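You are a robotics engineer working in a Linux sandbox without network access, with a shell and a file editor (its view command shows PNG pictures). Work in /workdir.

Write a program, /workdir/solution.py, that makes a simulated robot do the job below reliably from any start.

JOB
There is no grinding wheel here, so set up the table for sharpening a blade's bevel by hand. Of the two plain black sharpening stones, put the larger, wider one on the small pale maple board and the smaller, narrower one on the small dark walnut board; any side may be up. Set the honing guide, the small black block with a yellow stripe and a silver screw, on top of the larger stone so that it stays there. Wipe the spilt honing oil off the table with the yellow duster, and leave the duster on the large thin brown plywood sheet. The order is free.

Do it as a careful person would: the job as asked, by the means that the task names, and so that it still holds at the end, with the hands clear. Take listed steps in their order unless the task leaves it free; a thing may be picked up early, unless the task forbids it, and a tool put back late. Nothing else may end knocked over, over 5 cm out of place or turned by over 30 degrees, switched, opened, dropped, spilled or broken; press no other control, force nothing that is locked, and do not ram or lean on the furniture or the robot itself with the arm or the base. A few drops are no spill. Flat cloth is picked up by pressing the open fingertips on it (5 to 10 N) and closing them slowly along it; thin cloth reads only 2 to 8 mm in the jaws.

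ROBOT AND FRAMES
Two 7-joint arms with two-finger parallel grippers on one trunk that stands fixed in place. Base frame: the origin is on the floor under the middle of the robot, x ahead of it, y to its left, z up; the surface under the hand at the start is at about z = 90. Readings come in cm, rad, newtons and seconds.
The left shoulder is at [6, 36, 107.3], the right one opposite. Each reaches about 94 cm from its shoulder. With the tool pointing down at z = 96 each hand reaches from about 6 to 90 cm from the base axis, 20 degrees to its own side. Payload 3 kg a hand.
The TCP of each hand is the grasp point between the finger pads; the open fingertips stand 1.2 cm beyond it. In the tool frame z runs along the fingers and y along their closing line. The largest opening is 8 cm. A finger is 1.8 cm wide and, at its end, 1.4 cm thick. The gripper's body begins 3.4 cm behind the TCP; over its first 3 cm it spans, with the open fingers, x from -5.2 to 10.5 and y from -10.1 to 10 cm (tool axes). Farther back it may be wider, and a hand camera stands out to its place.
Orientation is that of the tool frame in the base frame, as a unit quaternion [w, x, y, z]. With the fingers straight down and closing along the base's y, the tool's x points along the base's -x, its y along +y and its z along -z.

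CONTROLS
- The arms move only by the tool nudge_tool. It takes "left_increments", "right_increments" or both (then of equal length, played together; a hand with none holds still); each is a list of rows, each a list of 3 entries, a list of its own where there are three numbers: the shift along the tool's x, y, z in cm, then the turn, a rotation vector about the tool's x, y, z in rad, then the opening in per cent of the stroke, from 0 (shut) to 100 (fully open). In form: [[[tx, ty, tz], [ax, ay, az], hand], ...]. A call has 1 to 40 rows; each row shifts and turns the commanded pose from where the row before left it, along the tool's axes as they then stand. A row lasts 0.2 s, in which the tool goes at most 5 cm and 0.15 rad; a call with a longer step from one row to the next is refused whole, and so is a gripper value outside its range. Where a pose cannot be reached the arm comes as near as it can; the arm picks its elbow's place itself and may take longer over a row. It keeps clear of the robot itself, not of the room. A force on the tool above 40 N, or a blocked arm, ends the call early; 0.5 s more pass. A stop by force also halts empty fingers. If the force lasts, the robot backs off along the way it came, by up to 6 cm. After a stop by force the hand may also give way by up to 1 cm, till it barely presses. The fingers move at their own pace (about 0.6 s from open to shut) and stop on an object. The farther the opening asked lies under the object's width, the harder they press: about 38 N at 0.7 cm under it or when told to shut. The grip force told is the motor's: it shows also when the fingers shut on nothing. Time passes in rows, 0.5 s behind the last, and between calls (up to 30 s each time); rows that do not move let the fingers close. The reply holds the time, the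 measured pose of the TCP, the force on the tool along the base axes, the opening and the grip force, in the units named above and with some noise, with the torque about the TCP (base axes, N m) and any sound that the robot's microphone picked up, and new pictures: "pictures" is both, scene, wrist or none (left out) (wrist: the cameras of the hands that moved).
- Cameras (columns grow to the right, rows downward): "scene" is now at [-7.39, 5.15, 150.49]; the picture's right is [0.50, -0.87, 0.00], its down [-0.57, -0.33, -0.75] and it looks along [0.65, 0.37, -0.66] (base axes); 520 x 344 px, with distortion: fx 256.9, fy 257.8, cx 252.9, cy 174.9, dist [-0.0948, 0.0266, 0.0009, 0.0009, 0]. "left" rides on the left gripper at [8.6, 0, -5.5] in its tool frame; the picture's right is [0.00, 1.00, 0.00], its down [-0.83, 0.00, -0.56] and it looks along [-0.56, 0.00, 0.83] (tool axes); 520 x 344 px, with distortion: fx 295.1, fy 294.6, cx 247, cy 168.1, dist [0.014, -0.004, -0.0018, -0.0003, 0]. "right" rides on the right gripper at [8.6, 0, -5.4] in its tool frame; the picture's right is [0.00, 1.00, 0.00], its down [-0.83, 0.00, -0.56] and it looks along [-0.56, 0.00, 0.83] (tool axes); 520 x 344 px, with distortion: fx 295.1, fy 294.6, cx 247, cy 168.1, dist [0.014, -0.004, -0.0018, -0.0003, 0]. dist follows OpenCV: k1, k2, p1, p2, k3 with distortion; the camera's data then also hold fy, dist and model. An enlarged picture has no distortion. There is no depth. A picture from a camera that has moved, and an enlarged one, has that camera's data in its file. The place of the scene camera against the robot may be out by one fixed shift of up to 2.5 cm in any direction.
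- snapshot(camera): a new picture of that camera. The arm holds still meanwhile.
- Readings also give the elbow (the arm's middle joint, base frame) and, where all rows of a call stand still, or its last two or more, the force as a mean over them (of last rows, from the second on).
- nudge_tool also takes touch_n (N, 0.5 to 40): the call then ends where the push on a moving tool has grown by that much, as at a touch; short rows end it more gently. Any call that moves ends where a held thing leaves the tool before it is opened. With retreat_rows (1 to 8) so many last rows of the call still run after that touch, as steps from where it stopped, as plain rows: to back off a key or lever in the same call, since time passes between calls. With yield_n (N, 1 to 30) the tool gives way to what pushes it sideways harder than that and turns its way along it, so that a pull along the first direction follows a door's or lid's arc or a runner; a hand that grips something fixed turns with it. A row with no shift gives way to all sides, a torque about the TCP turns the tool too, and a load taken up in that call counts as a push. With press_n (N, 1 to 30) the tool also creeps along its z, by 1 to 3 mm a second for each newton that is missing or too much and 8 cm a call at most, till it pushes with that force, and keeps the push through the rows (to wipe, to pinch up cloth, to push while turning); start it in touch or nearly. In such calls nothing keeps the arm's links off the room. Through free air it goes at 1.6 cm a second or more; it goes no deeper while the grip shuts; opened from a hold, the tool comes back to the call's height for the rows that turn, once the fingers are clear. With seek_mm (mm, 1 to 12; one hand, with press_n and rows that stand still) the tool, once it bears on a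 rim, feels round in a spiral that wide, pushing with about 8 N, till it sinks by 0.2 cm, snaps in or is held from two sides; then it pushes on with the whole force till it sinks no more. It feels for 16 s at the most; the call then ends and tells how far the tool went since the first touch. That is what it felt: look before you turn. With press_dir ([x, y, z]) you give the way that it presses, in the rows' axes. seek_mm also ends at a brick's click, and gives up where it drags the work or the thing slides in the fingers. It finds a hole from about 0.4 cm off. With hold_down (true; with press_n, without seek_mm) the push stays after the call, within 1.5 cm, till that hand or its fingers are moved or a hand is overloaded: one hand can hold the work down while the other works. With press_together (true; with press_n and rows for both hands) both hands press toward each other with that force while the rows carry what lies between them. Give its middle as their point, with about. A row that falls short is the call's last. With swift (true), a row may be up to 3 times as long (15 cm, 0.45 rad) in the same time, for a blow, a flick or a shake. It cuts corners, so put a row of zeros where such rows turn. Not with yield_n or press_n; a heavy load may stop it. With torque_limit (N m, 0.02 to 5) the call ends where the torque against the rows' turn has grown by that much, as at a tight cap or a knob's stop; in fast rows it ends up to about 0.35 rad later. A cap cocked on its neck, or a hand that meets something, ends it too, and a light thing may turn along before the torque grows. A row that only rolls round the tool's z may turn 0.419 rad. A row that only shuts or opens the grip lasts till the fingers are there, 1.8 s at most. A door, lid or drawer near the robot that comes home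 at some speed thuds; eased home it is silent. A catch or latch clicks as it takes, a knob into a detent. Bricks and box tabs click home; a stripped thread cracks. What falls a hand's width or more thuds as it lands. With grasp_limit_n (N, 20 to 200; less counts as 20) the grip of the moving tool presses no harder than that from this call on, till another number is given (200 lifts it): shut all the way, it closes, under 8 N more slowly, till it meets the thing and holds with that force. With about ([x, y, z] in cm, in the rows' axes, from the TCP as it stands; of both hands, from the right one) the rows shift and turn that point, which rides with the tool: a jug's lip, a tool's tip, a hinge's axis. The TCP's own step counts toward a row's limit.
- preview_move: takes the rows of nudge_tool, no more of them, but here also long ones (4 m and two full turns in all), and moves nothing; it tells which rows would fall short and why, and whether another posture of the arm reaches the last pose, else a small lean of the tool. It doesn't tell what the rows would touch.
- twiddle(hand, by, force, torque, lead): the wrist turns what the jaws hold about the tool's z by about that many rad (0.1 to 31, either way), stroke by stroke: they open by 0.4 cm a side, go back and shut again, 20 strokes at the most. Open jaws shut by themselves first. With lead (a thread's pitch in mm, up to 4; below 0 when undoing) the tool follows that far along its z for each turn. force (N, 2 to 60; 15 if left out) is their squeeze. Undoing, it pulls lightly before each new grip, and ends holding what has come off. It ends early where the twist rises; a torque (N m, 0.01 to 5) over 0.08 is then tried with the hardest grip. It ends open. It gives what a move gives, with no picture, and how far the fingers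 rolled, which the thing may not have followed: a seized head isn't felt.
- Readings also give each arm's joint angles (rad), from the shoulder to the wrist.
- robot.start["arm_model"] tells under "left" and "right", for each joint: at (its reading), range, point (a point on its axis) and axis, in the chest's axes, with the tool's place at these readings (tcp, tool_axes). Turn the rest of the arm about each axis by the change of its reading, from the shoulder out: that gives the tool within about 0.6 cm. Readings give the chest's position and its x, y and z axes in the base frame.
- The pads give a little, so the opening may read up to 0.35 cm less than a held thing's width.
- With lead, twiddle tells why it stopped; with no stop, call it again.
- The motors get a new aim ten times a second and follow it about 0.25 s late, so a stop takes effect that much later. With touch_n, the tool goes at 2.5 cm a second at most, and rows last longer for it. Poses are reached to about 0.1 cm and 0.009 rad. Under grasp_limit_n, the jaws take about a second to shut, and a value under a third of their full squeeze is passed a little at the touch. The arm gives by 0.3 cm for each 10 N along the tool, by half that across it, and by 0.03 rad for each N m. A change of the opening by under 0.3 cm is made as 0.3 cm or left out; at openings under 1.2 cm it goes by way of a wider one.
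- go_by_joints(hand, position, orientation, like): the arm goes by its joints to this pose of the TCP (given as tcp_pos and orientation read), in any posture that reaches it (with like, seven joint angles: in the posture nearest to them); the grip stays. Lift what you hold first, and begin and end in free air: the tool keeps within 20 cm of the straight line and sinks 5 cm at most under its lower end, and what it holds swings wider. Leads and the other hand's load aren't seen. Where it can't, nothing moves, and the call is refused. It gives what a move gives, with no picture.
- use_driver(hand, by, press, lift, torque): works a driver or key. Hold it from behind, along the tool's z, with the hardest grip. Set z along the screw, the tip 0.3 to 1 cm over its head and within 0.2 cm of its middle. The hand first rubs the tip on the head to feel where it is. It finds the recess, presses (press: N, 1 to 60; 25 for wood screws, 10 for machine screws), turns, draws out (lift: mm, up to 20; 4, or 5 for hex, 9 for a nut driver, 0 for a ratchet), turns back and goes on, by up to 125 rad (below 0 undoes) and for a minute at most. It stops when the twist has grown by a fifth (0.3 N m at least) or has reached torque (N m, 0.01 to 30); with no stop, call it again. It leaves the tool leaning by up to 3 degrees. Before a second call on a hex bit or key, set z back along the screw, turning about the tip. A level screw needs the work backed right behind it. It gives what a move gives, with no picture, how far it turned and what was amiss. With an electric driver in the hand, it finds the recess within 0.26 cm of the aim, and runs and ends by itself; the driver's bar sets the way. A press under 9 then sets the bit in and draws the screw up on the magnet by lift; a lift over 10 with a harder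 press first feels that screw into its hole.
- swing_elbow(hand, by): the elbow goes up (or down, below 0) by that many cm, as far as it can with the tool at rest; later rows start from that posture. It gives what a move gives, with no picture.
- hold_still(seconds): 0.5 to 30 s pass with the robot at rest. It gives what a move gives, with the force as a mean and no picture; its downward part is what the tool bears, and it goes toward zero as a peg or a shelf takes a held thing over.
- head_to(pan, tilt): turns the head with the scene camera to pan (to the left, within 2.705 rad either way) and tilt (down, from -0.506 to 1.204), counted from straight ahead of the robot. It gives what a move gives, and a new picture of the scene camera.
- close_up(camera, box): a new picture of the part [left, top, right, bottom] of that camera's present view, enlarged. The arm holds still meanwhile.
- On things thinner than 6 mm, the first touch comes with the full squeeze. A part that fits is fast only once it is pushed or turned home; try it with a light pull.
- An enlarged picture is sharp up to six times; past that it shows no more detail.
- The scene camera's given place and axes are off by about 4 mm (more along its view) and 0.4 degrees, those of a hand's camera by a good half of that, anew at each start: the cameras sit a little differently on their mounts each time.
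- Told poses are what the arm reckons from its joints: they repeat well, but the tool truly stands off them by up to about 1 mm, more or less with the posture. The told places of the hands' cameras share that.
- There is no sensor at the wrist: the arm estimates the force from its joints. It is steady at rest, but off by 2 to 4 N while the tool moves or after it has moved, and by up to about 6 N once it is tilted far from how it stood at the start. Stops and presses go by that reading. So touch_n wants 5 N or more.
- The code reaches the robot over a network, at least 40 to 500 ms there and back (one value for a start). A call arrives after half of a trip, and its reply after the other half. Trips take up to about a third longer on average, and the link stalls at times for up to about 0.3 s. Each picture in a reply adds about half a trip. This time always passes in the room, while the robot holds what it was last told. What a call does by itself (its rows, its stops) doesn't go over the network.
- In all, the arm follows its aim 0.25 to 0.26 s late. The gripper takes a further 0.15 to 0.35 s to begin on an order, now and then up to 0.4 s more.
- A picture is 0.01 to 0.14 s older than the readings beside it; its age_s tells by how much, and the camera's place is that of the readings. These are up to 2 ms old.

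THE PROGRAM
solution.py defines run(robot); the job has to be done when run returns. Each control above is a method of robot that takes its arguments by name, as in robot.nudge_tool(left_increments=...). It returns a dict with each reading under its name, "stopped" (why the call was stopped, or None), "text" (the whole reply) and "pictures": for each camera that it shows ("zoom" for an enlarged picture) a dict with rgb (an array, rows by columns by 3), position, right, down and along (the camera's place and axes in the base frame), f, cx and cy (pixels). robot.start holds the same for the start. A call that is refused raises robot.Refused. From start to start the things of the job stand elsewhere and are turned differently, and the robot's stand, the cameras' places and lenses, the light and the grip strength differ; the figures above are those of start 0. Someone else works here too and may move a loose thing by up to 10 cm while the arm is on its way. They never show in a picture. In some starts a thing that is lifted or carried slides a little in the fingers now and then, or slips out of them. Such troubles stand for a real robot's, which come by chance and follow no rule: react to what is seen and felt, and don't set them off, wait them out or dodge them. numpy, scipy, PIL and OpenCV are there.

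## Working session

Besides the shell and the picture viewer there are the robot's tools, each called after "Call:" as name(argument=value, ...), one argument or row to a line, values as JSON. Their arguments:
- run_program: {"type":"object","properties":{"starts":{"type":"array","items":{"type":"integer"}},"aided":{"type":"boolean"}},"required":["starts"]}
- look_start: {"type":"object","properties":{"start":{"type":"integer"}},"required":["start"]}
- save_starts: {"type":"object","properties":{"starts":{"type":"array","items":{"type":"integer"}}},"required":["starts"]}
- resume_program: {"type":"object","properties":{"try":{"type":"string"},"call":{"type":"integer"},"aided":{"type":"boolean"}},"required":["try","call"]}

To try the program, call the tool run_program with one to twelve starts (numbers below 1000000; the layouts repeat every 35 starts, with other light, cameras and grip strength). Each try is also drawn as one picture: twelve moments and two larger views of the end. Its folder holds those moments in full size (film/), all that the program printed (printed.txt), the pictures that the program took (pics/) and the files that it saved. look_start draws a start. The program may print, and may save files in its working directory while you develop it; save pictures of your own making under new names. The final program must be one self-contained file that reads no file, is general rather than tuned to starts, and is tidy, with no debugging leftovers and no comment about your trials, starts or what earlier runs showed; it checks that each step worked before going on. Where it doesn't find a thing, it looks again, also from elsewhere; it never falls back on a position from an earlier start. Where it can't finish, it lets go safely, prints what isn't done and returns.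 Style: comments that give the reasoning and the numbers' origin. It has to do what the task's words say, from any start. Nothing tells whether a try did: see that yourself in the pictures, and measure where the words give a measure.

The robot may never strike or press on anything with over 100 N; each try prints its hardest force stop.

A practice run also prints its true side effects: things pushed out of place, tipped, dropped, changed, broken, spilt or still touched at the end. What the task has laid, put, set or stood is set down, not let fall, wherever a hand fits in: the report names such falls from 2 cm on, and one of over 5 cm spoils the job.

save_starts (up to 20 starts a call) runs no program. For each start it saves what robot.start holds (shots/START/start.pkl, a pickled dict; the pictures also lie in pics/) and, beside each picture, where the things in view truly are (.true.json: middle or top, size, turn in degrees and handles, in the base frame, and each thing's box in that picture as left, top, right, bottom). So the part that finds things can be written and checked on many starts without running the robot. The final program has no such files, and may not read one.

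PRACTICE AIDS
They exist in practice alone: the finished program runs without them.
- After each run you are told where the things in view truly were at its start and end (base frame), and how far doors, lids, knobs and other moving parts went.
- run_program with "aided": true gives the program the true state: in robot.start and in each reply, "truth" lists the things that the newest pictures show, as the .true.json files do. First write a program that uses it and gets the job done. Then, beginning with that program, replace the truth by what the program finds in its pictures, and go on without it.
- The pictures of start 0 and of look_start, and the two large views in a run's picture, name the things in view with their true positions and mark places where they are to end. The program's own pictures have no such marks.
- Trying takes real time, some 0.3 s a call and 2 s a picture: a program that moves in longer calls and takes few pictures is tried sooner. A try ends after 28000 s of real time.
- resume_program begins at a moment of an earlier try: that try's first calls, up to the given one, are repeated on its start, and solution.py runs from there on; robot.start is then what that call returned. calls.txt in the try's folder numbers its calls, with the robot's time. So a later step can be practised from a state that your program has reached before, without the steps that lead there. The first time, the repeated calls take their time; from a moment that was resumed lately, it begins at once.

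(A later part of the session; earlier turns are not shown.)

```bash
cd /workdir; sed -n 1,420p dev/p3_vision.py
```

```text
# ------------------------------------------------------------------ seeing

CELL = 0.4            # of the plan of the bench; a pixel is about 0.17 cm from the survey's height
PLAN = np.stack(np.meshgrid(np.arange(-10, 130, CELL), np.arange(-120, 120, CELL), indexing="ij"), -1)
WITHIN_REACH = np.linalg.norm(PLAN, axis=-1) < 108
EDGES = np.array([(a, a | bit) for a in range(8) for bit in (1, 2, 4) if not a & bit])
# Corners of the tip and of the link of one finger in the tool frame, y counted from its pad.
FINGER = [list(product((-1.3, 1.3), (-0.3, 2.1), (-2.0, 1.6))),
          list(product((-1.3, 1.3), (0.5, 2.5), (-1.5, -0.5))) + list(product((-1.5, 1.5), (1.5, 5.0), (-4.0, -3.0)))]


def ramp(value, zero, one):
    return np.clip((value - zero) / (one - zero), 0, 1)


def near(value, middle, width):
    """1 within `width` of the middle, fading to 0 at twice that."""
    return ramp(np.abs(value - middle), 2 * width, width)


def morph(mask, how, radius):
    disc = cv2.getStructuringElement(cv2.MORPH_ELLIPSE, (2 * round(radius) + 1,) * 2)
    return cv2.morphologyEx(mask.astype(np.uint8), how, disc) > 0


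def widened(mask, cm):
    """A mask of the plan with a border of that width added, or taken away if it is negative."""
    if cm < 0:
        return ndimage.distance_transform_edt(mask) > -cm / CELL
    return ndimage.distance_transform_edt(~mask) <= cm / CELL if mask.any() else mask


def largest_part(mask):
    labels, count = ndimage.label(mask)
    return labels == 1 + np.bincount(labels.ravel())[1:].argmax() if count else mask


def pixels(image, uv):
    """The image's values at a table of pixel positions; 0 outside the picture."""
    parts = np.array_split(uv.astype(np.float32), len(uv) // 30000 + 1)       # OpenCV's limit on rows
    return np.concatenate([cv2.remap(image, part, None, cv2.INTER_LINEAR) for part in parts])


class View:
    """A picture of a hand's camera, freed of distortion, with its colours taken relative to
    the bench's wood so that exposure and colour cast drop out:
    light = log of brightness, red = log of R/G, yellow = log of G/B."""

    def __init__(self, picture, hand):
        self.position = np.array(picture["position"], float)
        self.axes = np.column_stack([picture[key] for key in ("right", "down", "along")])
        self.lens = np.array([[picture["f"], 0, picture["cx"]], [0, picture["fy"], picture["cy"]], [0, 0, 1]])
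        rgb = cv2.GaussianBlur(picture["rgb"].astype(np.float32), (0, 0), 0.8) + 1
        layers = cv2.undistort(np.dstack([rgb, np.ones_like(rgb[..., 0])]), self.lens, np.array(picture["dist"]))
        rgb, self.valid = np.maximum(layers[..., :3], 1), layers[..., 3] > 0.99
        for part, side in product(FINGER, (-1, 1)):
            points = (np.array(part) + (0, hand.width / 2, 0)) * (1, side, 1)
            self.valid &= ~self.outline(hand.pose[:3] + points @ hand.axes.T)
        self.colour = np.log(np.dstack([rgb.mean(2), rgb[..., 0] / rgb[..., 1], rgb[..., 1] / rgb[..., 2]]))
        self.light = self.red = self.yellow = None

    def project(self, points):
        seen = (points - self.position) @ self.axes
        return seen[..., :2] / np.maximum(seen[..., 2:], 0.5) * self.lens.diagonal()[:2] + self.lens[:2, 2]

    def outline(self, points):
        """The pixels that a convex body with these corners covers."""
        mask = np.zeros(self.valid.shape, np.uint8)
        cv2.fillConvexPoly(mask, cv2.convexHull(np.round(self.project(points)).astype(np.int32)), 1)
        return mask > 0

    def free(self, hiding):
        """The pixels that neither the fingers nor any of these convex bodies may cover."""
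        return self.valid & ~np.any([self.outline(corners) for corners in hiding], axis=0)

    def free_of_duster(self):
        return ~morph(self.likeness(DUSTER) > 0.5, cv2.MORPH_DILATE, 4)

    def sample(self, image, xy, height):
        """The image's values at a table of places."""
        return pixels(image.astype(np.float32), self.project(np.dstack([xy, np.broadcast_to(height, xy.shape[:2])])))

    def balance(self, tint):
        """Takes the bench's brightness from the pixels of its tint, a (red, yellow) pair."""
        wood = self.valid & (np.abs(self.colour[..., 1:] - tint) < 0.04).all(2) & (self.colour[..., 0] > 4.2)
        light = np.percentile(self.colour[wood, 0], 60) if wood.sum() > 500 else 5.1
        self.light, self.red, self.yellow = np.moveaxis(self.colour - (light, *tint), 2, 0).astype(np.float32)
        return self

    def likeness(self, what):
        """From 0 to 1, whether each pixel could be of that material, in light or in shadow.

        Their (light, red, yellow): bench (0, 0, 0), its reddish plank (0, .10, .04), paper
        (.4, -.17, -.17), maple (.3, -.09, -.03), walnut (-.45, .03, -.02), plywood (-.2, .15, .18),
        oil (-.3, .01, .22), duster (-.2, .03, over .8), black (under -1.2).
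        """
        light, red, yellow = self.light, self.red, self.yellow
        black = ramp(light, -0.55, -0.95)
        return {
            LARGE: lambda: black,
            SMALL: lambda: black,
            # Its stripes and its screw are narrow, grey or yellow, and never far from black.
            GUIDE: lambda: np.maximum(ndimage.grey_closing(black, 7),
                                      np.maximum(ramp(red + yellow, -0.1, -0.2), ramp(yellow, 0.3, 0.45))
                                      * ndimage.grey_dilation(black, 15)),
            "bench": lambda: ramp(light, -0.6, -0.4) * near(red, 0.04, 0.08) * near(yellow, 0.015, 0.05),
            "oil": lambda: ramp(light, -1.0, -0.7) * near(red, 0.01, 0.05) * near(yellow, 0.27, 0.11),
            DUSTER: lambda: ramp(light, -1.7, -1.3) * ramp(yellow, 0.4, 0.7) * ramp(red, 0.35, 0.25),
            MAPLE: lambda: ramp(red - 0.3 * light, 0.12, 0.02) * near(yellow, -0.02, 0.09),
            WALNUT: lambda: ramp(light, -0.1, -0.25) * ramp(light, -2.2, -1.7) * near(yellow, 0.02, 0.12),
            PLYWOOD: lambda: ramp(light, -1.1, -0.8) * near(red, 0.18, 0.08) * near(yellow, 0.22, 0.09),
        }[what]()

    def relief(self, name):
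        """An image that steps up by 1 or more across that thing's outline, from outside to inside."""
        if name == MAPLE:
            # No step up from black: against the floor, a corner of the bench would pass for maple.
            return (self.light - 2 * self.red + self.yellow) / 0.25 + 20 * morph(self.light < -1.1, cv2.MORPH_DILATE, 1)
        if name == PLYWOOD:
            return (self.red + self.yellow) / 0.15
        if name == GUIDE:
            return np.maximum(-ndimage.grey_opening(self.light, 7) / 0.5, 1.6 * self.likeness(GUIDE))
        return -self.light / (0.27 if name == WALNUT else 0.5)


def bench_tint(views):
    """The commonest tint near that of pale wood, (.17, .14) give or take .06 of colour cast."""
    colours = np.vstack([view.colour[view.valid & (view.colour[..., 0] > 4.5), 1:] for view in views])
    counts, *ticks = np.histogram2d(*colours.T, bins=80, range=[(0, 0.4)] * 2)
    tints = np.stack(np.meshgrid(*(t[:-1] + 0.0025 for t in ticks), indexing="ij"), -1)
    weight = ndimage.gaussian_filter(counts, 2.5) * np.exp(-((tints - (0.17, 0.14)) ** 2).sum(-1) / (2 * 0.06 ** 2))
    return tints.reshape(-1, 2)[weight.argmax()]


def plan_of(views, what, height=TABLE, hiding=(), places=PLAN):
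    """For each place, the mean likeness to that material in the views that show it, or NaN."""
    sums = np.zeros(places.shape[:2] + (2,))
    for view in views:
        shown = view.free(hiding) & (view.light > -1.3)
        if what != DUSTER:
            shown &= view.free_of_duster()
        sums += view.sample(np.dstack([view.likeness(what) * shown, shown]), places, height)
    return np.where(sums[..., 1] > 0.9, sums[..., 0] / np.maximum(sums[..., 1], 0.9), np.nan)


@dataclass(frozen=True)
class Fit:
    """How the pictures bear a box out, in cm of its outline: edge found, wrong colour, in view."""
    box: Box
    found: float
    wrong: float
    seen: float

    @property
    def merit(self):
        """Near 1 if all is right; a few cm of outline alone count for little."""
        return (self.found - self.wrong) / (self.seen + 6.0)

    @property
    def rank(self):
        """The merit with more weight on how much was seen, for choosing between rival places."""
        return (self.found - self.wrong) / (self.seen + 18.0)

    def sure(self, lenient):
        """A good match, and more outline than one view of a block shows (up to 20 cm)."""
        if lenient:
            return self.merit > 0.35 and self.found > 12
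        return self.merit > (0.45 if self.box.name == GUIDE else 0.55) and self.found > 24


class Finder:
    """Finds one block or board by matching its outline, known from its size, with the edges
    in some pictures. Edges, unlike colours, hold up in the shadow of the hand."""

    def __init__(self, views, name, others, hiding=()):
        self.views, self.name, self.layers = views, name, []
        self.supports = [box for box in others if name in BLOCK_SIZE and (box.name in BOARD_SIZE or name == GUIDE)]
        hiding = [*hiding, *(box.grown(0.25).corners() for box in others if box.name in BLOCK_SIZE)]
        for view in views:
            shown = view.free(hiding) & (name in BLOCK_SIZE or view.free_of_duster())
            self.layers.append(np.dstack([view.relief(name), view.likeness(name), shown]).astype(np.float32))

    def weigh(self, k, size, centres, axes, reach):
        """Rows of (found, wrong, seen) in view k for boxes of one size, comparing the pixels
        `reach` cm to either side of the outline."""
        view, layers, size = self.views[k], self.layers[k], np.array(size)
        if self.name in BLOCK_SIZE:                   # rounded edges make them look a little smaller
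            size = size - 0.15
        elif self.name != WALNUT:                     # the sides are shaded: only the top shows its colour
            centres, size = centres + size[2] / 2 * UP, size * (1, 1, 0)
        # An edge is on the outline if just one of its two faces is turned to the camera.
        eye = (view.position - centres)[:, None] @ axes
        box, edge = np.nonzero((eye * CORNERS[EDGES].sum(1) > size / 2).sum(2) == 1)
        ends = (centres[:, None] + (CORNERS * size) @ axes.transpose(0, 2, 1))[box[:, None], EDGES[edge]]
        scale = view.lens[0, 0] / np.maximum((ends.mean(1) - view.position) @ view.axes[:, 2], 3.0)
        uv = view.project(ends)
        run = uv[:, 1] - uv[:, 0]
        length = np.linalg.norm(run, axis=1) + 1e-6
        out = run[:, ::-1] * (1, -1) / length[:, None]
        outward = np.sign((out * (uv[:, 0] - view.project(centres)[box])).sum(1))
        out *= (outward * np.maximum(2.0, reach * scale))[:, None]       # 2 pixels at least, for the blur
        points = uv[:, :1] + np.linspace(0.1, 0.9, 9)[:, None] * run[:, None]
        inside, outside = pixels(layers, points - out[:, None]), pixels(layers, points + out[:, None])
        step = ramp(inside[..., 0] - outside[..., 0], 0.3, 1.0)
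        shown = (inside[..., 2] > 0.99) & (outside[..., 2] > 0.99)
        wrong = 1 - inside[..., 1]
        if self.name in BLOCK_SIZE:                   # black that goes on outside is the floor, not a block
            wrong += 0.6 * inside[..., 1] * outside[..., 1] * (1 - step)
        return np.column_stack([np.bincount(box, (value * shown).mean(1) * length / scale, len(centres))
                                for value in (step * inside[..., 1], wrong, 1)])

    def weigh_all(self, size, centres, axes, reach, play=0.0):
        """The same over all views, each of which may be off sideways by `play` cm."""
        total, count = 0, len(centres)
        shifts = play * np.array(list(product((0, -1, 1, -0.5, 0.5), repeat=2)) if play else [(0, 0)])
        for k, view in enumerate(self.views):
            moved = (centres[:, None] + shifts @ view.axes[:, :2].T).reshape(-1, 3)
            weights = self.weigh(k, size, moved, np.repeat(axes, len(shifts), 0), reach).reshape(count, -1, 3)
            total = total + weights[np.arange(count), (weights[..., 0] - weights[..., 1]).argmax(1)]
        return total

    def climb(self, size, place, guesses, reaches, lever):
        """Improves each guess, a few numbers that `place` turns into centre and axes, from coarse
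        to fine; the last is an angle with that lever. Gives the guesses and their weights."""
        count, length = guesses.shape
        moves = np.array(list(product((0.0, -1.0, 1.0), repeat=length)))
        moves[:, -1] /= lever
        for reach, stride in product(reaches, (0.8, 0.5, 0.3)):
            tries = (guesses[:, None] + moves * stride * reach).reshape(-1, length)
            weights = sum(self.weigh_all(size, *place(tries), share * reach) for share in (1.0, 0.5))
            best = (weights[:, 0] - weights[:, 1]).reshape(count, -1).argmax(1)
            guesses = tries.reshape(count, -1, length)[np.arange(count), best]
        # The cameras' told places are off by about 0.3 cm, so several views disagree by as much.
        play = 0.4 if len(self.views) > 1 else 0.0
        return guesses, self.weigh_all(size, *place(guesses), 0.5 if self.name in BOARD_SIZE else 0.3, play)

    def resting(self, size):
        """How (x, y, yaw) place a box of that size on whatever is under its middle."""
        return lambda rows: (np.column_stack([rows[:, :2], support_height(rows[:, :2], self.supports) + size[2] / 2]),
                             turned(rows[:, 2]))

    def settle(self, size, guesses):
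        place, coarse = self.resting(size), 1.3 if self.name in BOARD_SIZE else 0.7
        rows, weights = self.climb(size, place, guesses, coarse * np.array([1, 0.6, 0.35]), np.hypot(*size[:2]) / 2)
        feet = place(rows)[0][:, 2] - size[2] / 2
        return [Fit(Box(self.name, size, row[:2], row[2], foot), *weight)
                for row, foot, weight in zip(rows, feet, weights)]

    def refit(self, box):
        return self.settle(box.size, np.array([[*box.xy, box.yaw]]))[0]

    def search(self, region, sizes=None):
        """The best fits with the middle in that region of the plan, by default lying on any side."""
        board = self.name in BOARD_SIZE
        stride = 4 if board else 2
        places = PLAN[::stride, ::stride][(region & WITHIN_REACH)[::stride, ::stride]]
        if not len(places):
            return []
        a, b, c = (BOARD_SIZE if board else BLOCK_SIZE)[self.name]
        fits = []
        for size in sizes or ([(a, b, c)] if board else [(a, b, c), (c, a, b), (b, c, a)]):
            place = self.resting(size)
            # Only places at which the box's middle could be of the right material are tried.
            height = place(np.column_stack([places, np.zeros(len(places))]))[0][:, 2:]
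            votes = np.zeros((len(places), 2))
            for view, layers in zip(self.views, self.layers):
                could, shown = layers[..., 1], layers[..., 2]
                if board:                             # it may lie under the duster or under a block
                    could, shown = np.where((shown > 0) & (view.light > -0.9), could, 0.8), view.valid
                blurred = cv2.blur(np.dstack([could * shown, shown]).astype(np.float32), (41, 41) if board else (9, 9))
                votes += view.sample(blurred, places[:, None], height)[:, 0]
            share = votes[:, 0] / (votes[:, 1] + 0.1)
            seeds = places[np.argsort(-share)[:min(len(share) if board else 500, np.sum(share > 0.45))]]
            if not len(seeds):
                continue
            lever = np.hypot(*size[:2]) / 2
            yaws = np.arange(0, np.pi, np.pi / np.clip(round(2.2 * lever), 8, 24))
            rows = np.column_stack([np.repeat(seeds, len(yaws), 0), np.tile(yaws, len(seeds))])
            found, wrong, seen = self.weigh_all(size, *place(rows), 1.3 if board else 0.7).T
            rows, starts = rows[np.argsort(-(found - wrong) / (seen + 12))], []
            while len(rows) and len(starts) < 10:
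                starts.append(rows[0])
                apart = np.hypot(np.linalg.norm(rows[:, :2] - rows[0, :2], axis=1),
                                 lever * wrap(rows[:, 2] - rows[0, 2], np.pi))
                rows = rows[apart > 0.8 * stride]
            fits += self.settle(size, np.array(starts))
        return sorted(fits, key=lambda fit: -fit.rank)


class Scene:
    """Where everything is, as far as the pictures have shown it."""

    def __init__(self):
        self.things = {}              # blocks and boards by name
        self.cloth = Patch([], CELL)
        self.oil = Patch([], CELL)    # what is left of the oil
        self.spill = None             # the oil as first seen
        self.zone = None              # mask of the plan: the bench top, up to the drawing

    def others(self, name):
        return [box for box in self.things.values() if box.name != name]

    def hiding(self):
        return [box.grown(0.4).corners() for box in self.things.values() if box.name in BLOCK_SIZE]

    def read(self, views, before, lenient=False):
        """Finds everything afresh. Returns what is not sure yet, with the place of a hint or None."""
        cloth = largest_part(morph(plan_of(views, DUSTER, TABLE + 1) > 0.5, cv2.MORPH_OPEN, 2))
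        self.cloth = Patch(PLAN[cloth], CELL)
        solid = morph((plan_of(views, "bench") > 0.5) | widened(cloth, 1.5), cv2.MORPH_OPEN, 2)
        self.things, fits = {}, {}

        def odds(fit):
            """Things are likelier to be where they were last seen."""
            last = before.get(fit.box.name)
            return fit.rank + 0.12 * (last is not None and np.linalg.norm(fit.box.centre - last.centre) < 2.0)

        def candidates(name, others, region):
            finder = Finder(views, name, others)
            return finder.search(region) + ([finder.refit(before[name])] if name in before else [])

        def take(name, found):
            if found:
                fits[name] = max(found, key=odds)
                self.things[name] = fits[name].box

        around = widened(largest_part(solid), 10)
        for name in BOARD_SIZE:
            take(name, candidates(name, [], around))
        for board in self.things.values():
            solid |= board.inset(PLAN) > -0.5
        # Closing fills the notch that a block near the edge leaves, yet takes in little of the dark floor.
        self.zone = ndimage.binary_fill_holes(widened(widened(largest_part(solid), 7), -7))
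        # The smaller outline also fits fairly well into the larger stone, so they are chosen as a pair.
        stones = [candidates(name, self.others(name), self.zone) for name in (LARGE, SMALL)]
        pairs = sorted(((odds(large) + odds(small), large, small) for large, small in product(*stones)
                        if np.linalg.norm(large.box.xy - small.box.xy) > 2.4), key=lambda pair: -pair[0])
        for fit in pairs[0][1:] if pairs else ():
            take(fit.box.name, [fit])
        # Seen from their narrow sides the two look alike.
        alike = not lenient and any(
            score > pairs[0][0] - 0.12 and np.linalg.norm(large.box.xy - self.things[SMALL].xy) < 2.4
            for score, large, _ in pairs)
        take(GUIDE, candidates(GUIDE, self.others(GUIDE), self.zone))
        for name, box in list(self.things.items()):
            take(name, [Finder(views, name, self.others(name)).refit(box)])
        self.read_oil(views)

        unsure = {name: fits[name].box.xy if name in fits else None for name in (*BOARD_SIZE, *BLOCK_SIZE)
                  if name not in fits or not fits[name].sure(lenient) or name in (LARGE, SMALL) and alike}
        if self.cloth.area < 40:                      # even bunched up it covers twice that
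            unsure[DUSTER] = self.cloth.xy
        return unsure

    def read_oil(self, views):
        """Finds the puddle or, once that is known, what is left of it, if the pictures show that."""
        if self.spill is None:
            olive = (plan_of(views, "oil", hiding=self.hiding()) > 0.5) & widened(self.zone, -1.5)
            olive &= support_height(PLAN, [box.grown(0.5) for box in self.things.values()]) == TABLE
            # Glare leaves white streaks in the puddle.
            puddle = largest_part(morph(morph(olive, cv2.MORPH_CLOSE, 2), cv2.MORPH_OPEN, 2))
            if puddle.sum() * CELL ** 2 > 6:
                self.spill = self.oil = Patch(PLAN[ndimage.binary_fill_holes(puddle)], CELL)
            return
        fine = 0.1
        places = self.spill.xy + np.stack(np.meshgrid(*[np.arange(-6, 6, fine)] * 2, indexing="ij"), -1)
        olive = plan_of(views, "oil", hiding=self.hiding(), places=places)
        hidden = np.isnan(olive) | (support_height(places, [box.grown(0.3) for box in self.things.values()]) > TABLE)
        # Specks under 3 mm across are the wood's grain or the camera's.
        left = morph((olive > 0.4) & ~hidden, cv2.MORPH_OPEN, 1)
        if left.sum() * fine ** 2 > 0.25:
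            self.oil = Patch(places[left], fine)
        elif np.mean(hidden[self.spill.covers(places)]) < 0.2:
            self.oil = Patch([], fine)

    def finder(self, view, name, held):
        """A finder for one near picture, some of which may be hidden by a block in the fingers."""
        if held is None:
            return Finder([view], name, self.others(name))
        others = [box for box in self.others(name) if box.name != held.name]
        return Finder([view], name, others, [held.grown(0.3).corners()])

    def follow(self, view, name, held, lenient):
        """Finds that thing again in one picture, as far as 12 cm from where it was. If lenient,
        a picture that shows neither it nor its empty place leaves it where it was."""
        box = self.things[name]
        finder = self.finder(view, name, held)
        stay = finder.refit(box)
        # Only a near picture tells which side of the guide is up.
        found = finder.search((np.linalg.norm(PLAN - box.xy, axis=-1) < 12) & widened(self.zone, 1),
                              None if name == GUIDE else [box.size])
        fit = found[0] if found and found[0].merit > max(0.45, stay.merit + 0.15) else stay
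        if fit.merit > 0.25 and fit.wrong < 0.3 * fit.seen:
            self.things[name] = fit.box
        elif not lenient or self.gone(view, name, held):
            raise Trouble(f"the {name} is not where it was")

    def gone(self, view, name, held):
        """Does the picture clearly show that the thing is no longer in its place?"""
        fit = self.finder(view, name, held).refit(self.things[name])
        if name in BOARD_SIZE:
            return fit.seen > 20 and fit.found < 0.35 * fit.seen
        return fit.seen > 10 and fit.wrong > 0.45 * fit.seen

    def duster_stayed(self, view):
        """Is there cloth where it should be, and no more than a fringe of it elsewhere?"""
        yellow, should = plan_of([view], DUSTER, TABLE + 1, self.hiding()), self.cloth.covers(PLAN)
        return (np.sum((yellow < 0.5) & widened(should, -1.5)) + np.sum((yellow > 0.5) & ~widened(should, 2.0))
                < 0.04 * should.sum())
```

```bash
cd /workdir; cat dev/p4_plan.py dev/p5_motion.py
```

```text
# ------------------------------------------------------------------ planning

# Plans are compared by a cost that only ranks them: about 1 for each of a hand tilted by 30 degrees,
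# a gap 1 cm narrower than is comfortable, or a block set 2 cm off the middle of its board.

FINGER_ROOM = 2.6     # the jaws open by this much more than a block is wide
APPROACH = 8.0        # straight run along the fingers into and out of a grip
HOVER = 2.5           # a carried block passes this far over what is under it, should it slide a little
TRAVEL = 119.0        # free travel: a stone with the guide on it ends at 107, and the tool may sag by 5
TILTS = np.radians([0, -12, 12, -22, 22, -31, 31, -39, 39])


@dataclass(frozen=True, eq=False)
class Grip:
    """A block in the fingers: its centre and axes in the tool frame."""
    block: Box
    width: float
    centre: np.ndarray
    axes: np.ndarray

    @classmethod
    def at(cls, pose, block, width):
        axes = tool_axes(pose)
        return cls(block, width, (block.centre - pose[:3]) @ axes, axes.T @ block.axes)

    @property
    def opening(self):
        """For the guide there is room for its screw too, should that stand out sideways."""
        return min(8.0, self.width + FINGER_ROOM + (1.6 if self.block.name == GUIDE else 0.0))

    def level(self):
        """The tilt at which the block is level, and then its yaw less the tool's."""
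        up = self.axes[:, 2]
        tilt = np.arctan2(-up[0], -up[2])
        along = tool_axes([0, 0, 0, 0, tilt]) @ self.axes[:, 0]
        return tilt, np.arctan2(along[1], along[0])

    def poses(self, centres, yaws):
        """Tool poses, at those yaws, that hold the block level with its centre at those places."""
        poses = np.column_stack([centres, yaws, np.full(len(yaws), self.level()[0])])
        return shifted(poses, -tool_axes(poses) @ self.centre)

    def seen_at(self, pose):
        """The block as it would stand if let go at that pose."""
        centre = pose[:3] + tool_axes(pose) @ self.centre
        return replace(self.block, xy=centre[:2], yaw=pose[3] + self.level()[1],
                       foot=centre[2] - self.block.size[2] / 2)


@dataclass(frozen=True, eq=False)
class Spot:
    """Where a block may be set down; with a yaw, only lengthwise along that."""
    xy: np.ndarray
    height: float
    cost: float = 0.0
    yaw: float = None


@dataclass(frozen=True, eq=False)
class Move:
    """A plan for taking a block up and setting it down elsewhere."""
    cost: float
    arm: Arm
    grasp: np.ndarray
    grip: Grip
    placing: np.ndarray

    @property
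    def result(self):
        return self.grip.seen_at(self.placing)


@dataclass(frozen=True, eq=False)
class Dusting:
    """A plan for pinching the duster up, wiping if need be, and laying it down."""
    cost: float
    arm: Arm
    pinch: np.ndarray
    wipe: np.ndarray
    lay: np.ndarray


def gap_cost(gap):
    """Under 0.5 cm is within what the cameras can be wrong by; from 2 cm on all is well."""
    return np.where(gap < 0.5, np.inf, 1.2 * np.maximum(0, 2.0 - gap))


def way_cost(arm, way, obstacles, opening):
    """The worst strain along the poses plus the charge for the narrowest gap."""
    strain = arm.solve(way)[1].max()
    return float(strain + gap_cost(obstacles.clearance(arm, way, opening).min())) if np.isfinite(strain) else np.inf


def way_out(arm, pose):
    """Poses from a grip back along the fingers and up to the travelling height."""
    return np.vstack([pose, between([pose, *arm.rising(backed_off(pose, APPROACH), TRAVEL)], 3.0, 1)])


def moved_along(pose, old, new):
    """The pose that is to the new box what it was to the old; None if that is no small change."""
    turn = wrap(new.yaw - old.yaw, np.pi)
    if np.linalg.norm(new.centre - old.centre) > 2 or abs(turn) > 0.35 or new.size != old.size:
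        return None
    return np.array([*(new.centre + turned(turn) @ (pose[:3] - old.centre)), pose[3] + turn, pose[4]])


def cheapest(arm, poses, cost, obstacles, opening, surcharge):
    """(cost, pose) of the best of many poses, or None. They are tried from the cheapest on, and
    the slow `surcharge` is only worked out for those at which the hand itself has room."""
    cost = cost + arm.solve(poses)[1]
    order = np.argsort(cost)[:np.isfinite(cost).sum()]
    best, budget = (np.inf, None), 80
    for batch in np.array_split(order, len(order) // 40 + 1):
        if not len(batch) or cost[batch[0]] >= best[0]:
            break
        bound = cost[batch] + gap_cost(obstacles.clearance(arm, poses[batch], opening))
        for i, least in zip(batch, bound):
            if least < best[0] and budget:
                budget -= 1
                best = min(best, (cost[i] + surcharge(poses[i]), poses[i]), key=lambda pair: pair[0])
    return best if best[1] is not None else None


def tilt_cost(tilt):
    """Upright grips are the deepest; with the camera on the lower side it also sees less."""
    return np.abs(tilt) * np.where(tilt > 0, 2.8, 1.6)


def grasps(arm, block, obstacles):
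    """All (cost, pose, grip) with which this arm can take the block from above."""
    options = []
    for quarter, tilt in product(range(4), TILTS):
        run, width = block.size[quarter % 2], block.size[1 - quarter % 2]
        if width > 5.0:
            continue
        # As deep as leaves 0.8 cm between the block and the gripper's body (3.4 behind the
        # TCP) and 0.4 cm under the gripper, since a deep grip outlasts a little sliding.
        # A tilted hand gains depth by gripping a little to its own side of the middle.
        yaw, aside = block.yaw + quarter * np.pi / 2, min(0.8, 0.5 * run * abs(np.sin(tilt)))
        edges = [(run / 2, block.top), (run / 2 - 0.7, block.bulk.top)]
        least = max(z - (2.6 - (out - aside) * abs(np.sin(tilt))) / np.cos(tilt) for out, z in edges)
        height = max(least, block.top - 2.4, block.foot + lowest_point(tilt) + 0.4)
        depth = block.top - height            # the fingertips go 1.2 cm deeper still
        if depth < 0.3:
            continue
        pose = arm.wound(shifted([*block.xy, height, yaw, tilt], -np.sign(tilt) * aside * heading(yaw)))
        grip, way = Grip.at(pose, block, width), np.vstack([way_out(arm, pose), shifted(pose, (HOVER + 1) * UP)])
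        cost = way_cost(arm, way, obstacles, grip.opening) + tilt_cost(tilt) + 2 * max(0.0, 1 - depth)
        if np.isfinite(cost):
            options.append((float(cost), pose, grip))
    return sorted(options, key=lambda option: option[0])


def placing_cost(arm, grip, pose, obstacles):
    """What it takes to hold the block over that place and to leave it there."""
    over = shifted(pose, HOVER * UP)
    return (way_cost(arm, np.vstack([way_out(arm, pose), shifted(over, UP)]), obstacles, grip.opening)
            + float(gap_cost(obstacles.clearance(arm, over, grip.width, grip)[0] + 0.3)))


def best_placing(arm, grip, spots, obstacles, from_yaw):
    """(cost, tool pose) for setting the gripped block down on one of the spots, or None."""
    twist = grip.level()[1]
    rows = [(*spot.xy, spot.height + grip.block.size[2] / 2, yaw, spot.cost) for spot in spots
            for yaw in (from_yaw + np.arange(12) * np.pi / 6 if spot.yaw is None
                        else spot.yaw - twist + np.arange(2) * np.pi)]
    if not rows:
        return None
    rows = np.array(rows)
    poses = arm.wound(grip.poses(rows[:, :3], rows[:, 3]))
    return cheapest(arm, poses, rows[:, 4] + 0.25 * np.abs(poses[:, 3] - from_yaw), obstacles, grip.opening,
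                    lambda pose: placing_cost(arm, grip, pose, obstacles))


def carrying_way(arm, grip, start, end, boxes, on_bench):
    """Poses from start to end that keep the block as low as it can pass, so that a slip is a
    short fall: straight or round a corner if there is room, else over the top of everything.
    Where the ends differ in height, the change is made at the corner, best near the higher end."""
    obstacles = Obstacles(boxes)
    hang = start[2] - grip.seen_at(start).foot
    boards = max(box.top for box in boxes if box.name in BOARD_SIZE)
    tallest = max(box.bulk.top for box in boxes)
    run = end - start
    aside = np.cross(UP, run[:3]) / max(np.linalg.norm(run[:2]), 1e-6)
    shares = (0.5,) if abs(run[2]) < 4 else (0.75, 0.5, 0.25, 0.0) if run[2] > 0 else (0.25, 0.5, 0.75, 1.0)
    corners = [(0, share) for share in shares] + list(product((5, -5, 10, -10), (0.5, 0.25, 0.75)))

    def lifted(pose, level):
        plumb = shifted(pose, max(0.0, level - pose[2]) * UP)
        return plumb if np.isfinite(arm.solve(plumb)[1][0]) else arm.raised(pose, level)

    for height in sorted({boards, TABLE + 4.5, (TABLE + tallest) / 2, tallest, tallest + 3}):
        first, last = (lifted(pose, height + HOVER + hang) for pose in (start, end))
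        for detour, share in corners:
            corner = shifted(first + share * (last - first), detour * aside)
            if detour and not on_bench(corner[:2]):
                continue
            way = [start, first, *(shifted(corner, (pose[2] - corner[2]) * UP) for pose in (first, last)), last, end]
            steps = np.vstack([start, between(way, 1.5, 0.15)])
            if np.isinf(arm.solve(steps)[1]).any():
                continue
            gaps = obstacles.clearance(arm, steps, grip.width, grip)
            # Near either end a neighbour may stand closer than would do on the way.
            need = np.minimum(1.7, np.minimum(*(gaps[k] - 0.15 + 0.25 * np.linalg.norm(
                steps[:, :2] - steps[k, :2], axis=1) for k in (0, -1))))
            if (gaps >= need).all():
                return way[1:]
    return None


def best_move(arms, block, spots, others, on_bench, failed):
    """The Move that brings the block to one of the spots, or None. Grasps like those that have
    failed are charged more."""
    def failures(pose):
        return sum(np.all(np.abs(pose - other) < (2, 2, 2, 0.3, 0.3)) for other in failed)

    obstacles = Obstacles(others)
    options = [(cost + 2.5 * failures(pose), pose, grip, arm)
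               for arm in arms if spots for cost, pose, grip in grasps(arm, block, obstacles)]
    best = None
    for cost, pose, grip, arm in sorted(options, key=lambda option: option[0]):
        if best and cost >= best.cost:
            break
        placing = best_placing(arm, grip, spots, obstacles, pose[3])
        if placing and (not best or cost + placing[0] < best.cost) \
                and carrying_way(arm, grip, *shifted([pose, placing[1]], HOVER * UP), others, on_bench):
            best = Move(cost + placing[0], arm, pose, grip, placing[1])
    return best


def best_cloth_pose(arm, places, obstacles, opening, from_yaw=None, strokes=(), charge=None):
    """(cost, pose) for working with the fingertips down on one of the places, or None.

    Each place is (x, y, height of the surface, cost). The pose has to do for all the strokes
    (offsets from it) as well; `charge` may add to the cost of each pose.
    """
    rows = np.array([(x, y, z + lowest_point(tilt), yaw, tilt, cost + 1.5 * tilt_cost(tilt))
                     for tilt in TILTS[TILTS < 0.25] for yaw in np.arange(18) * np.pi / 9
                     for x, y, z, cost in places])
    poses, cost = arm.wound(rows[:, :5]), rows[:, 5]
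    if from_yaw is not None:
        cost = cost + 0.25 * np.abs(poses[:, 3] - from_yaw)
    if charge is not None:
        cost = cost + charge(poses)

    def surcharge(pose):
        way = np.vstack([pose, between(arm.rising(pose, TRAVEL + 6), 3, 1), *(shifted(pose, by) for by in strokes)])
        # Where the hand cannot stay plumb over the place, the hanging cloth trails off it.
        drift = np.linalg.norm(arm.raised(pose, pose[2] + CLOTH_RADIUS)[:2] - pose[:2])
        return way_cost(arm, way, obstacles, opening) + 0.6 * drift

    return cheapest(arm, poses, cost, obstacles, opening, surcharge)


def sightings(arms, xy):
    """(arm, poses) for up to two near pictures of a place, from different sides."""
    camera, ray = np.array([8.6, 0.0, -5.5]), np.array([-0.4, 0.0, 0.92])      # the ray passes over the fingers
    poses = np.array([(*xy, TRAVEL + 3, yaw, tilt) for yaw in np.arange(12) * np.pi / 6 for tilt in (0, -0.2, 0.2)])
    eyes, rays = tool_axes(poses) @ camera, tool_axes(poses) @ ray
    poses[:, :2] -= (eyes + rays * ((TABLE + 4 - poses[:, 2] - eyes[:, 2]) / rays[:, 2])[:, None])[:, :2]
    best = (np.inf, None, [])
    for arm in arms:
        wound = arm.wound(poses)
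        cost = arm.solve(wound)[1] + np.abs(wound[:, 4]) + 0.3 * np.abs(wound[:, 3] - arm.bearing(wound))
        first = cost.argmin()
        other = np.where(np.abs(wrap(wound[:, 3] - wound[first, 3])) > 1.0, cost, np.inf)
        if cost[first] < best[0]:
            best = (cost[first], arm, [wound[first]] + [wound[other.argmin()]] * int(np.isfinite(other.min())))
    return best[1:]

# ------------------------------------------------------------------ moving

TOUCH = 6             # a push that counts as a touch; the force reading alone wanders by 2 to 4 N


class Hand:
    """One hand of the robot: its moves, its jaws, its camera and its last readings."""

    def __init__(self, robot, name):
        self.robot, self.name, self.arm = robot, name, Arm(robot.start, name)
        self.reading = robot.start
        self.opening = 8.0            # what the jaws were last told
        self.load = None              # a Grip, DUSTER or None
        self.yaw = 0.0
        self.start_bearing = self.arm.bearing(self.pose)
        self.first_view = View(robot.start["pictures"][name], self)
        self.tint = bench_tint([self.first_view])

    def call(self, control, **arguments):
        reply = getattr(self.robot, control)(**arguments)
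        if self.name + "_tcp_pos" in reply:
            self.reading = reply
            self.yaw = self.pose[3]
        return reply

    @property
    def axes(self):
        w, x, y, z = self.reading[self.name + "_orientation"]
        return Rotation.from_quat([x, y, z, w]).as_matrix()

    @property
    def pose(self):
        axes = self.axes
        yaw = self.yaw + wrap(np.arctan2(-axes[0, 1], axes[1, 1]) - self.yaw)
        tilt = np.arctan2(axes[:, 2] @ heading(yaw), -axes[2, 2])
        return np.array([*self.reading[self.name + "_tcp_pos"], yaw, tilt])

    @property
    def width(self):
        return self.reading[self.name + "_gripper_width"]

    @property
    def held(self):
        return self.load.seen_at(self.pose) if isinstance(self.load, Grip) else None

    def nudge(self, rows, **options):
        """Plays rows of (shift, turn, opening in cm); tells whether they ended at a touch."""
        rows = [[np.round(shift, 4).tolist(), np.round(turn, 5).tolist(), float(np.clip(cm * 12.5, 0, 100))]
                for shift, turn, cm in rows]
        why = self.call("nudge_tool", **{self.name + "_increments": rows}, **options)["stopped"]
        touched = bool(why) and "touch_n" in options and "as was asked" in why
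        if why and not touched:
            raise Trouble(f"the {self.name} hand {why}")
        return touched

    def move(self, *poses, step=4.0, turn=0.14, **options):
        """Goes straight from pose to pose; tells whether it ended early at a touch."""
        start = self.pose
        way = between([start, *map(np.asarray, poses)], step, turn)
        for part in np.array_split(way, int(np.ceil(len(way) / 36))):
            if self.play(part, **options):
                return True
            if "press_n" not in options and np.linalg.norm(self.pose[:3] - part[-1, :3]) > 1.5:
                # The way that it came is known to be free.
                passed = way[:np.linalg.norm(way[:, :3] - self.pose[:3], axis=1).argmin()]
                self.play([*passed[::-1], start][:25])
                raise Trouble(f"the {self.name} hand fell short of where it was to go")
        return False

    def play(self, poses, **options):
        place, axes, rows = self.pose[:3], self.axes, []
        for pose, next_axes in zip(poses, tool_axes(poses)):
            rows.append(((pose[:3] - place) @ axes, Rotation.from_matrix(axes.T @ next_axes).as_rotvec(), self.opening))
            place, axes = pose[:3], next_axes
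        touched = self.nudge(self.within_limits(rows), **options)
        if not touched:
            self.yaw = poses[-1][3]
        return touched

    @staticmethod
    def within_limits(rows):
        """Splits any row that is over 5 cm or 0.15 rad, as a first row that also levels may be."""
        out = []
        for shift, turn, opening in rows:
            parts = int(max(np.linalg.norm(shift) / 4.9, np.linalg.norm(turn) / 0.148)) + 1
            out += [(shift / parts, turn / parts, opening)] * parts
        return out

    def pressing(self, force):
        """Options for a call that presses straight down, however the tool leans."""
        return {"press_n": force, "press_dir": (-self.axes[2]).round(4).tolist()}

    def jaws(self, opening, rows=1, **options):
        """Opens or shuts, evenly over so many rows, and waits for the fingers."""
        steps = np.linspace(min(self.opening, 8.0) if self.load is None else self.width, opening, rows + 1)[1:]
        self.opening = opening
        self.nudge([(np.zeros(3), np.zeros(3), cm) for cm in [*steps, opening, opening]], **options)

    def rise(self, among_things=False):
        """Up to the travelling height; from among things first along the fingers, as reach allows."""
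        pose = self.pose
        if pose[2] < TRAVEL - 1:
            back = np.clip(TRAVEL - 8 - pose[2], 0, APPROACH) * among_things
            ways = [self.arm.rising(backed_off(pose, share * back), TRAVEL) for share in (1.0, 0.5, 0.0)]
            self.move(*next((way for way in ways if np.isfinite(self.arm.solve(way)[1]).all()), ways[1]), step=3.0)

    def travel(self, pose):
        """The empty hand goes, high up, to the pose, arriving in the posture that was planned for."""
        self.rise()
        x, y, z, w = Rotation.from_matrix(tool_axes(pose)).as_quat().tolist()
        try:
            reply = self.call("go_by_joints", hand=self.name, position=pose[:3].tolist(), orientation=[w, x, y, z],
                              like=self.arm.solve(pose)[0][0].tolist())
        except self.robot.Refused:
            self.move(pose)
            return
        if reply["stopped"]:
            raise Trouble(f"the {self.name} hand {reply['stopped']}")
        self.yaw = pose[3]

    def look(self):
        return View(self.call("snapshot", camera=self.name)["pictures"][self.name], self).balance(self.tint)

    def perch(self, bearing, distance=50.0, height=131.0, yaw=None, tilt=0.0):
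        """A pose high over the bench; 50 cm out, the elbow stands right over the shoulder."""
        xy = (self.arm.shoulder + distance * heading(bearing))[:2]
        return self.arm.wound([*xy, height, bearing if yaw is None else yaw, tilt])

    def stations(self, sway):
        """Three poses from which this hand's camera covers its side of the bench: outward,
        inward, and back toward the robot."""
        bearing = self.start_bearing + sway
        return [self.perch(bearing, distance, 134.0, bearing / 2 + self.arm.side * outward, tilt)
                for distance, outward, tilt in ((52, 0.3, -0.1), (46, -0.7, -0.1), (38, 0.0, -0.35))]

    def look_around(self, sway):
        """Pictures from the stations, at the first of which the hand has to be."""
        views = [self.look()]
        for pose in self.stations(sway)[1:]:
            self.move(pose)
            views.append(self.look())
        if self.first_view is not None:
            views.append(self.first_view)
            self.first_view, self.tint = None, bench_tint(views)
        return [view.balance(self.tint) for view in views]

    def make_room(self, places):
        """Swings out just far enough for the other arm to work at these places."""
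        side = self.arm.side
        needed = max(side * self.start_bearing, (side * self.arm.bearing(np.array(places))).max() + 0.85)
        if side * self.arm.bearing(self.pose) < needed - 0.05 or self.pose[2] < 128 \
                or self.arm.distance(self.pose) > 55:
            self.travel(self.perch(side * needed))
```

```bash
cd /workdir; sed -n 1,300p dev/p6_job.py
```

```text
# ------------------------------------------------------------------ the job

class Job(Scene):
    """Decides what to do next, does it and checks it."""

    def __init__(self, robot):
        super().__init__()
        self.robot = robot
        self.hands = {name: Hand(robot, name) for name in HANDS}
        self.arms = [hand.arm for hand in self.hands.values()]
        self.bench = None             # outline of a part of the bench top that is surely there
        self.doubt = True             # is a survey needed before anything more is done?
        self.surveyed = False         # has nothing been handled since the last survey?
        self.vain_surveys = 0
        self.missed = Counter()       # how often each thing seemed to have left its place
        self.goal = None              # the thing that the last step was for
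        self.tries = Counter()        # how many steps there have been for each thing
        self.failed = []              # grasps that came to nothing
        self.fallen = set()           # dropped things: they are taken up again wherever they have landed

    def take_turn(self, arm, places):
        """The hand of that arm, once the other one is out of its way."""
        self.surveyed = False
        for hand in self.hands.values():
            if hand.arm is not arm:
                hand.make_room([place[:2] for place in places])
        return self.hands[arm.hand]

    def on_bench(self, xy):
        return cv2.pointPolygonTest(self.bench, tuple(map(float, xy)), True) > -1.0

    # ---- looking

    def survey(self):
        """Finds everything in pictures from high up, and in nearer ones where those leave doubt.
        A survey that fails is repeated from other places."""
        self.doubt = True
        sway = (0.0, 0.25, -0.25)[self.vain_surveys % 3]
        self.vain_surveys += 1
        # The hand that has reached over to the other's side goes back first.
        hands = sorted(self.hands.values(),
                       key=lambda hand: hand.arm.side * (hand.arm.bearing(hand.pose) - hand.start_bearing))
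        for hand in hands:
            hand.travel(hand.stations(sway)[0])
        views = [view for hand in hands for view in hand.look_around(sway)]
        before = self.things
        unsure = self.read(views, before)
        if unsure:
            for xy in unsure.values():
                views += self.look_nearer(xy) if xy is not None else []
            unsure = self.read(views, before, lenient=True)
        if self.spill is None and self.vain_surveys < 3:
            unsure["oil"] = None
        if unsure:
            raise Trouble(f"the pictures do not show the {', '.join(unsure)}")
        if self.bench is None:
            marks = [thing.xy for thing in (*self.things.values(), self.cloth, self.oil) if thing.xy is not None]
            self.bench = cv2.convexHull(np.array(marks, np.float32))
        self.doubt, self.surveyed, self.vain_surveys = False, True, 0

    def look_nearer(self, xy):
        arm, poses = sightings(self.arms, xy)
        views = []
        for pose in poses:
            hand = self.take_turn(arm, poses)
            hand.travel(pose)
            views.append(hand.look())
        return views

    def look_at(self, hand, name, lenient=False):
        """Finds that thing anew in a near picture, and notes if another one has left its place."""
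        view, held = hand.look(), hand.held
        self.follow(view, name, held, lenient)
        for other in self.others(name):
            # A thing that surveys have twice found again where it seemed missing is just hard to see.
            if (held is None or other.name != held.name) and self.missed[other.name] < 2 \
                    and self.gone(view, other.name, held):
                self.missed[other.name] += not self.doubt
                self.doubt = True
        return self.things[name]

    def stayed(self, hand, name, tolerance):
        """Is the block still in its place? With the fingers about it, a picture tells no more than that."""
        known = self.things[name]
        if np.linalg.norm(self.look_at(hand, name, lenient=True).xy - known.xy) > tolerance:
            return False
        self.things[name] = known
        return True

    # ---- what is done and what comes next

    def in_place(self, name):
        block, under = self.things[name], self.things[BELONGS_ON[name]]
        if abs(block.foot - under.top) > 0.5 or name in self.fallen:
            return False
        if name == GUIDE:
            return under.inset(block.xy) > 0.3
        return under.inset(block.corners()).min() > 0

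    def duster_in_place(self):
        return DUSTER not in self.fallen and np.mean(self.things[PLYWOOD].inset(self.cloth.points) > -0.5) > 0.93

    def to_do(self):
        """The things that still need handling. The duster comes first: it may lie over a board,
        and no stack is there yet to be brushed by it."""
        return ([DUSTER] * bool(self.oil.area or not self.duster_in_place())
                + [name for name in (SMALL, LARGE, GUIDE) if not self.in_place(name)])

    def undone(self):
        if self.doubt:
            return ["the last look at the bench failed, so no part of the job is known to be done"]
        return ([f"the {name} is not on the {BELONGS_ON[name]}" for name in BLOCK_SIZE if not self.in_place(name)]
                + ["no oil was found"] * (self.spill is None)
                + ["oil is left on the bench"] * bool(self.oil.area)
                + ["the duster is not on the plywood"] * (not self.duster_in_place()))

    def next_plan(self):
        """A plan for the thing begun, else for the first one that has any. A thing that keeps
        failing lets the others go first, and is given up in the end."""
        for goal in sorted(self.to_do(), key=lambda name: (self.tries[name] // 6, name != self.goal)):
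            if self.tries[goal] < 12 and (plan := self.duster_step() if goal == DUSTER else self.block_step(goal)):
                self.goal = goal
                self.tries[goal] += 1
                return plan
        return None

    @contextmanager
    def supposing(self, *boxes):
        """For looking a step ahead: meanwhile these boxes stand in for the things of their names."""
        things, self.things = self.things, {**self.things, **{box.name: box for box in boxes}}
        try:
            yield
        finally:
            self.things = things

    def plan_move(self, name, spots):
        block, guide = self.things[name], self.things[GUIDE]
        if name != GUIDE and guide.foot > block.top - 0.5 and block.inset(guide.xy) > -1:
            return None
        return best_move(self.arms, block, spots, self.others(name), self.on_bench, self.failed)

    def enabling_move(self, name, spots, then):
        """A move of the block to one of the spots after which `then` finds a plan, or None."""
        best = (np.inf, None)
        for _ in range(6):
            move = self.plan_move(name, spots)
            if move is None or move.cost + 3 >= best[0]:
                break
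            put = move.result
            with self.supposing(put):
                if sequel := then():
                    best = min(best, (move.cost + sequel.cost, move), key=lambda pair: pair[0])
            spots = [spot for spot in spots if np.linalg.norm(spot.xy - put.xy) > 4.5
                     or spot.yaw is not None and abs(wrap(spot.yaw - put.yaw, np.pi)) > 0.5]
        return best[1]

    def block_step(self, name):
        """The move that brings the block home or else one that makes that possible: of a block in
        the way, of this one to where the other arm can take it, or of the stone that it is to go on."""
        def direct():
            return self.plan_move(name, self.home_spots(name))

        if move := direct():
            return move
        helps = []
        for other in BLOCK_SIZE:
            if other not in (name, BELONGS_ON[name]):
                with self.supposing(self.things[other].banished()):
                    if direct():
                        helps += [(other, self.home_spots)] * (other != GUIDE) + [(other, self.parking_spots)]
        helps += [(name, self.relay_spots)] + [(LARGE, self.home_spots)] * (name == GUIDE)
        for other, spots in helps:
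            if move := self.enabling_move(other, spots(other), direct):
                return move
        return None

    def duster_step(self):
        """The plan for the duster or, while blocks stand in its way, for moving one of as few of
        them as will do: straight to its board, if that is out of the way too."""
        def plan_without(names):
            with self.supposing(*(self.things[name].banished() for name in names)):
                return self.plan_duster()

        hindering = [name for name in BLOCK_SIZE if self.hinders_duster(self.things[name])]
        rest = [name for name in BLOCK_SIZE if name not in hindering]
        for away in (hindering + list(more) for count in range(4) for more in combinations(rest, count)):
            if not (plan := plan_without(away)):
                continue
            if not away:
                return plan
            for spots, name in product((self.safe_home_spots, self.parking_spots), away):
                if move := self.enabling_move(name, spots(name), lambda: plan_without(set(away) - {name})):
                    return move
        return None

    # ---- places for blocks

    def home_spots(self, name):
        """Places on the block's support: the nearer to the middle the better, a stone 1 cm inside the rim."""
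        under = self.things[BELONGS_ON[name]]
        if name == GUIDE:
            # Lengthwise on the stone there is most leeway along the guide, where it can slide.
            return [Spot(under.xy, under.top, 4 * abs(skew), under.yaw + skew) for skew in (0, -0.3, 0.3, -0.6, 0.6)]
        block, spots = self.things[name], []
        for offset, yaw in product(product((0, -2, 2, -3.5, 3.5), (0, -1.2, 1.2)), np.arange(12) * np.pi / 12):
            put = replace(block, xy=under.xy + under.axes[:2, :2] @ offset, yaw=under.yaw + yaw)
            if under.inset(put.corners()).min() > 1.0 and self.cloth.distance(put) > 1.0:
                spots.append(Spot(put.xy, under.top, 0.5 * np.linalg.norm(offset), put.yaw))
        return self.with_room_for_guide(spots) if name == LARGE and spots else spots

    def with_room_for_guide(self, spots):
        """The spots for the larger stone, each charged with what it would take to put the guide on it."""
        guide, height = self.things[GUIDE], self.things[LARGE].size[2]
        obstacles = Obstacles([box for box in self.others(GUIDE) if box.name != LARGE])
        tops = np.array([(*spot.xy, spot.height + height + 2.3 + HOVER + 1, spot.yaw) for spot in spots])
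        extra = np.full(len(spots), 6.0)
        for arm in self.arms:
            direct = {}
            for cost, pose, _ in grasps(arm, guide, obstacles):
                direct.setdefault(pose[4], cost)
            for tilt, flip in product(TILTS[:5], (0, np.pi)):
                poses = arm.wound(np.column_stack([tops[:, :3], tops[:, 3] + flip, np.full(len(tops), tilt)]))
                extra = np.minimum(extra, direct.get(tilt, 3 + tilt_cost(tilt)) + arm.solve(poses)[1])
        return [replace(spot, cost=spot.cost + more) for spot, more in zip(spots, extra - extra.min())]

    def safe_home_spots(self, name):
        """The spots on a stone's board at which the duster's work will not upset it."""
        if name == GUIDE or self.cloth.distance(self.things[BELONGS_ON[name]]) < 1.0:
            return []
        return [spot for spot in self.home_spots(name)
                if not self.hinders_duster(replace(self.things[name], xy=spot.xy, yaw=spot.yaw), 1.0)]

    def parking_spots(self, name):
        """Bare places on the bench, well away from all other things and from the duster's work."""
        block, spots = self.things[name], []
        low, high = self.bench.reshape(-1, 2).min(0), self.bench.reshape(-1, 2).max(0)
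        for xy in product(np.arange(low[0], high[0], 2.0), np.arange(low[1], high[1], 2.0)):
            put = replace(block, xy=np.array(xy), foot=TABLE)
            if not self.on_bench(xy) or np.linalg.norm(put.xy - block.xy) < 4 or self.hinders_duster(put, 1.5):
                continue
            gap = min(-box.inset(put.xy) for box in self.others(name)) - np.hypot(*block.size[:2]) / 2
            if gap > 1.0:
                spots.append(Spot(put.xy, TABLE, 0.03 * np.linalg.norm(put.xy - block.xy) + 0.3 * max(0, 5 - gap)))
        return spots

    def relay_spots(self, name):
        """Parking places at which the arm nearer to the block's goal can take it over."""
        block, goal = self.things[name], self.things[BELONGS_ON[name]]
        arm = min(self.arms, key=lambda arm: arm.distance(goal.xy))
        spots = [replace(spot, yaw=arm.bearing(spot.xy) + skew)
                 for spot in self.parking_spots(name) for skew in (0, -0.4, 0.4)]
        if not spots:
            return []
        taking = np.full(len(spots), np.inf)
        for tilt in TILTS[:5]:
            poses = arm.wound([(*spot.xy, TABLE + block.size[2] - 1, spot.yaw, tilt) for spot in spots])
            taking = np.minimum(taking, arm.solve(poses)[1] + tilt_cost(tilt))
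        return [replace(spot, cost=spot.cost + cost) for spot, cost in zip(spots, taking) if np.isfinite(cost)]

    def hinders_duster(self, block, spare=0.0):
        """Could the cloth sweep the block over? Held by its middle it spreads some 10 cm, and the
        strokes go 1.5 cm beyond the oil."""
        if not self.oil.area and self.duster_in_place():
            return False
        return (self.cloth.distance(block) < 3.0 + spare
                or self.things[PLYWOOD].inset(block.xy) > -1.0 - spare
                or bool(self.oil.area) and self.oil.distance(block) < 11.0 + spare)

    # ---- moving a block

    def move_block(self, move):
        hand = self.take_turn(move.arm, [move.grasp, move.placing])
        self.failed.append(move.grasp)
        if self.pick_up(hand, move.grasp, move.grip):
            self.set_down(hand, move.placing)
            self.failed.pop()
        hand.rise()

    def aim(self, hand, grasp, grip):
        """The grasp corrected by a new picture, or None if a correction will not do."""
        name = grip.block.name
        pose = moved_along(grasp, grip.block, self.look_at(hand, name))
        if self.doubt or pose is None:
            return None
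        cost = way_cost(hand.arm, way_out(hand.arm, pose), Obstacles(self.others(name), 0.2), grip.opening)
        return pose if np.isfinite(cost) else None

    def pick_up(self, hand, grasp, grip):
        """False if things are no longer where the plan had them, so that a new one is needed."""
        name, arm = grip.block.name, hand.arm
        hand.travel(way_out(arm, grasp)[-1])
        if (pose := self.aim(hand, grasp, grip)) is None:
            return False
        hand.opening = grip.opening
        hand.move(*arm.rising(backed_off(pose, APPROACH), TRAVEL)[-2::-1], step=3.0)
        # The fingers go down only when two pictures running agree, as the block may be on the move.
        for _ in range(3):
            before, pose = pose, self.aim(hand, grasp, grip)
            if pose is None:
```

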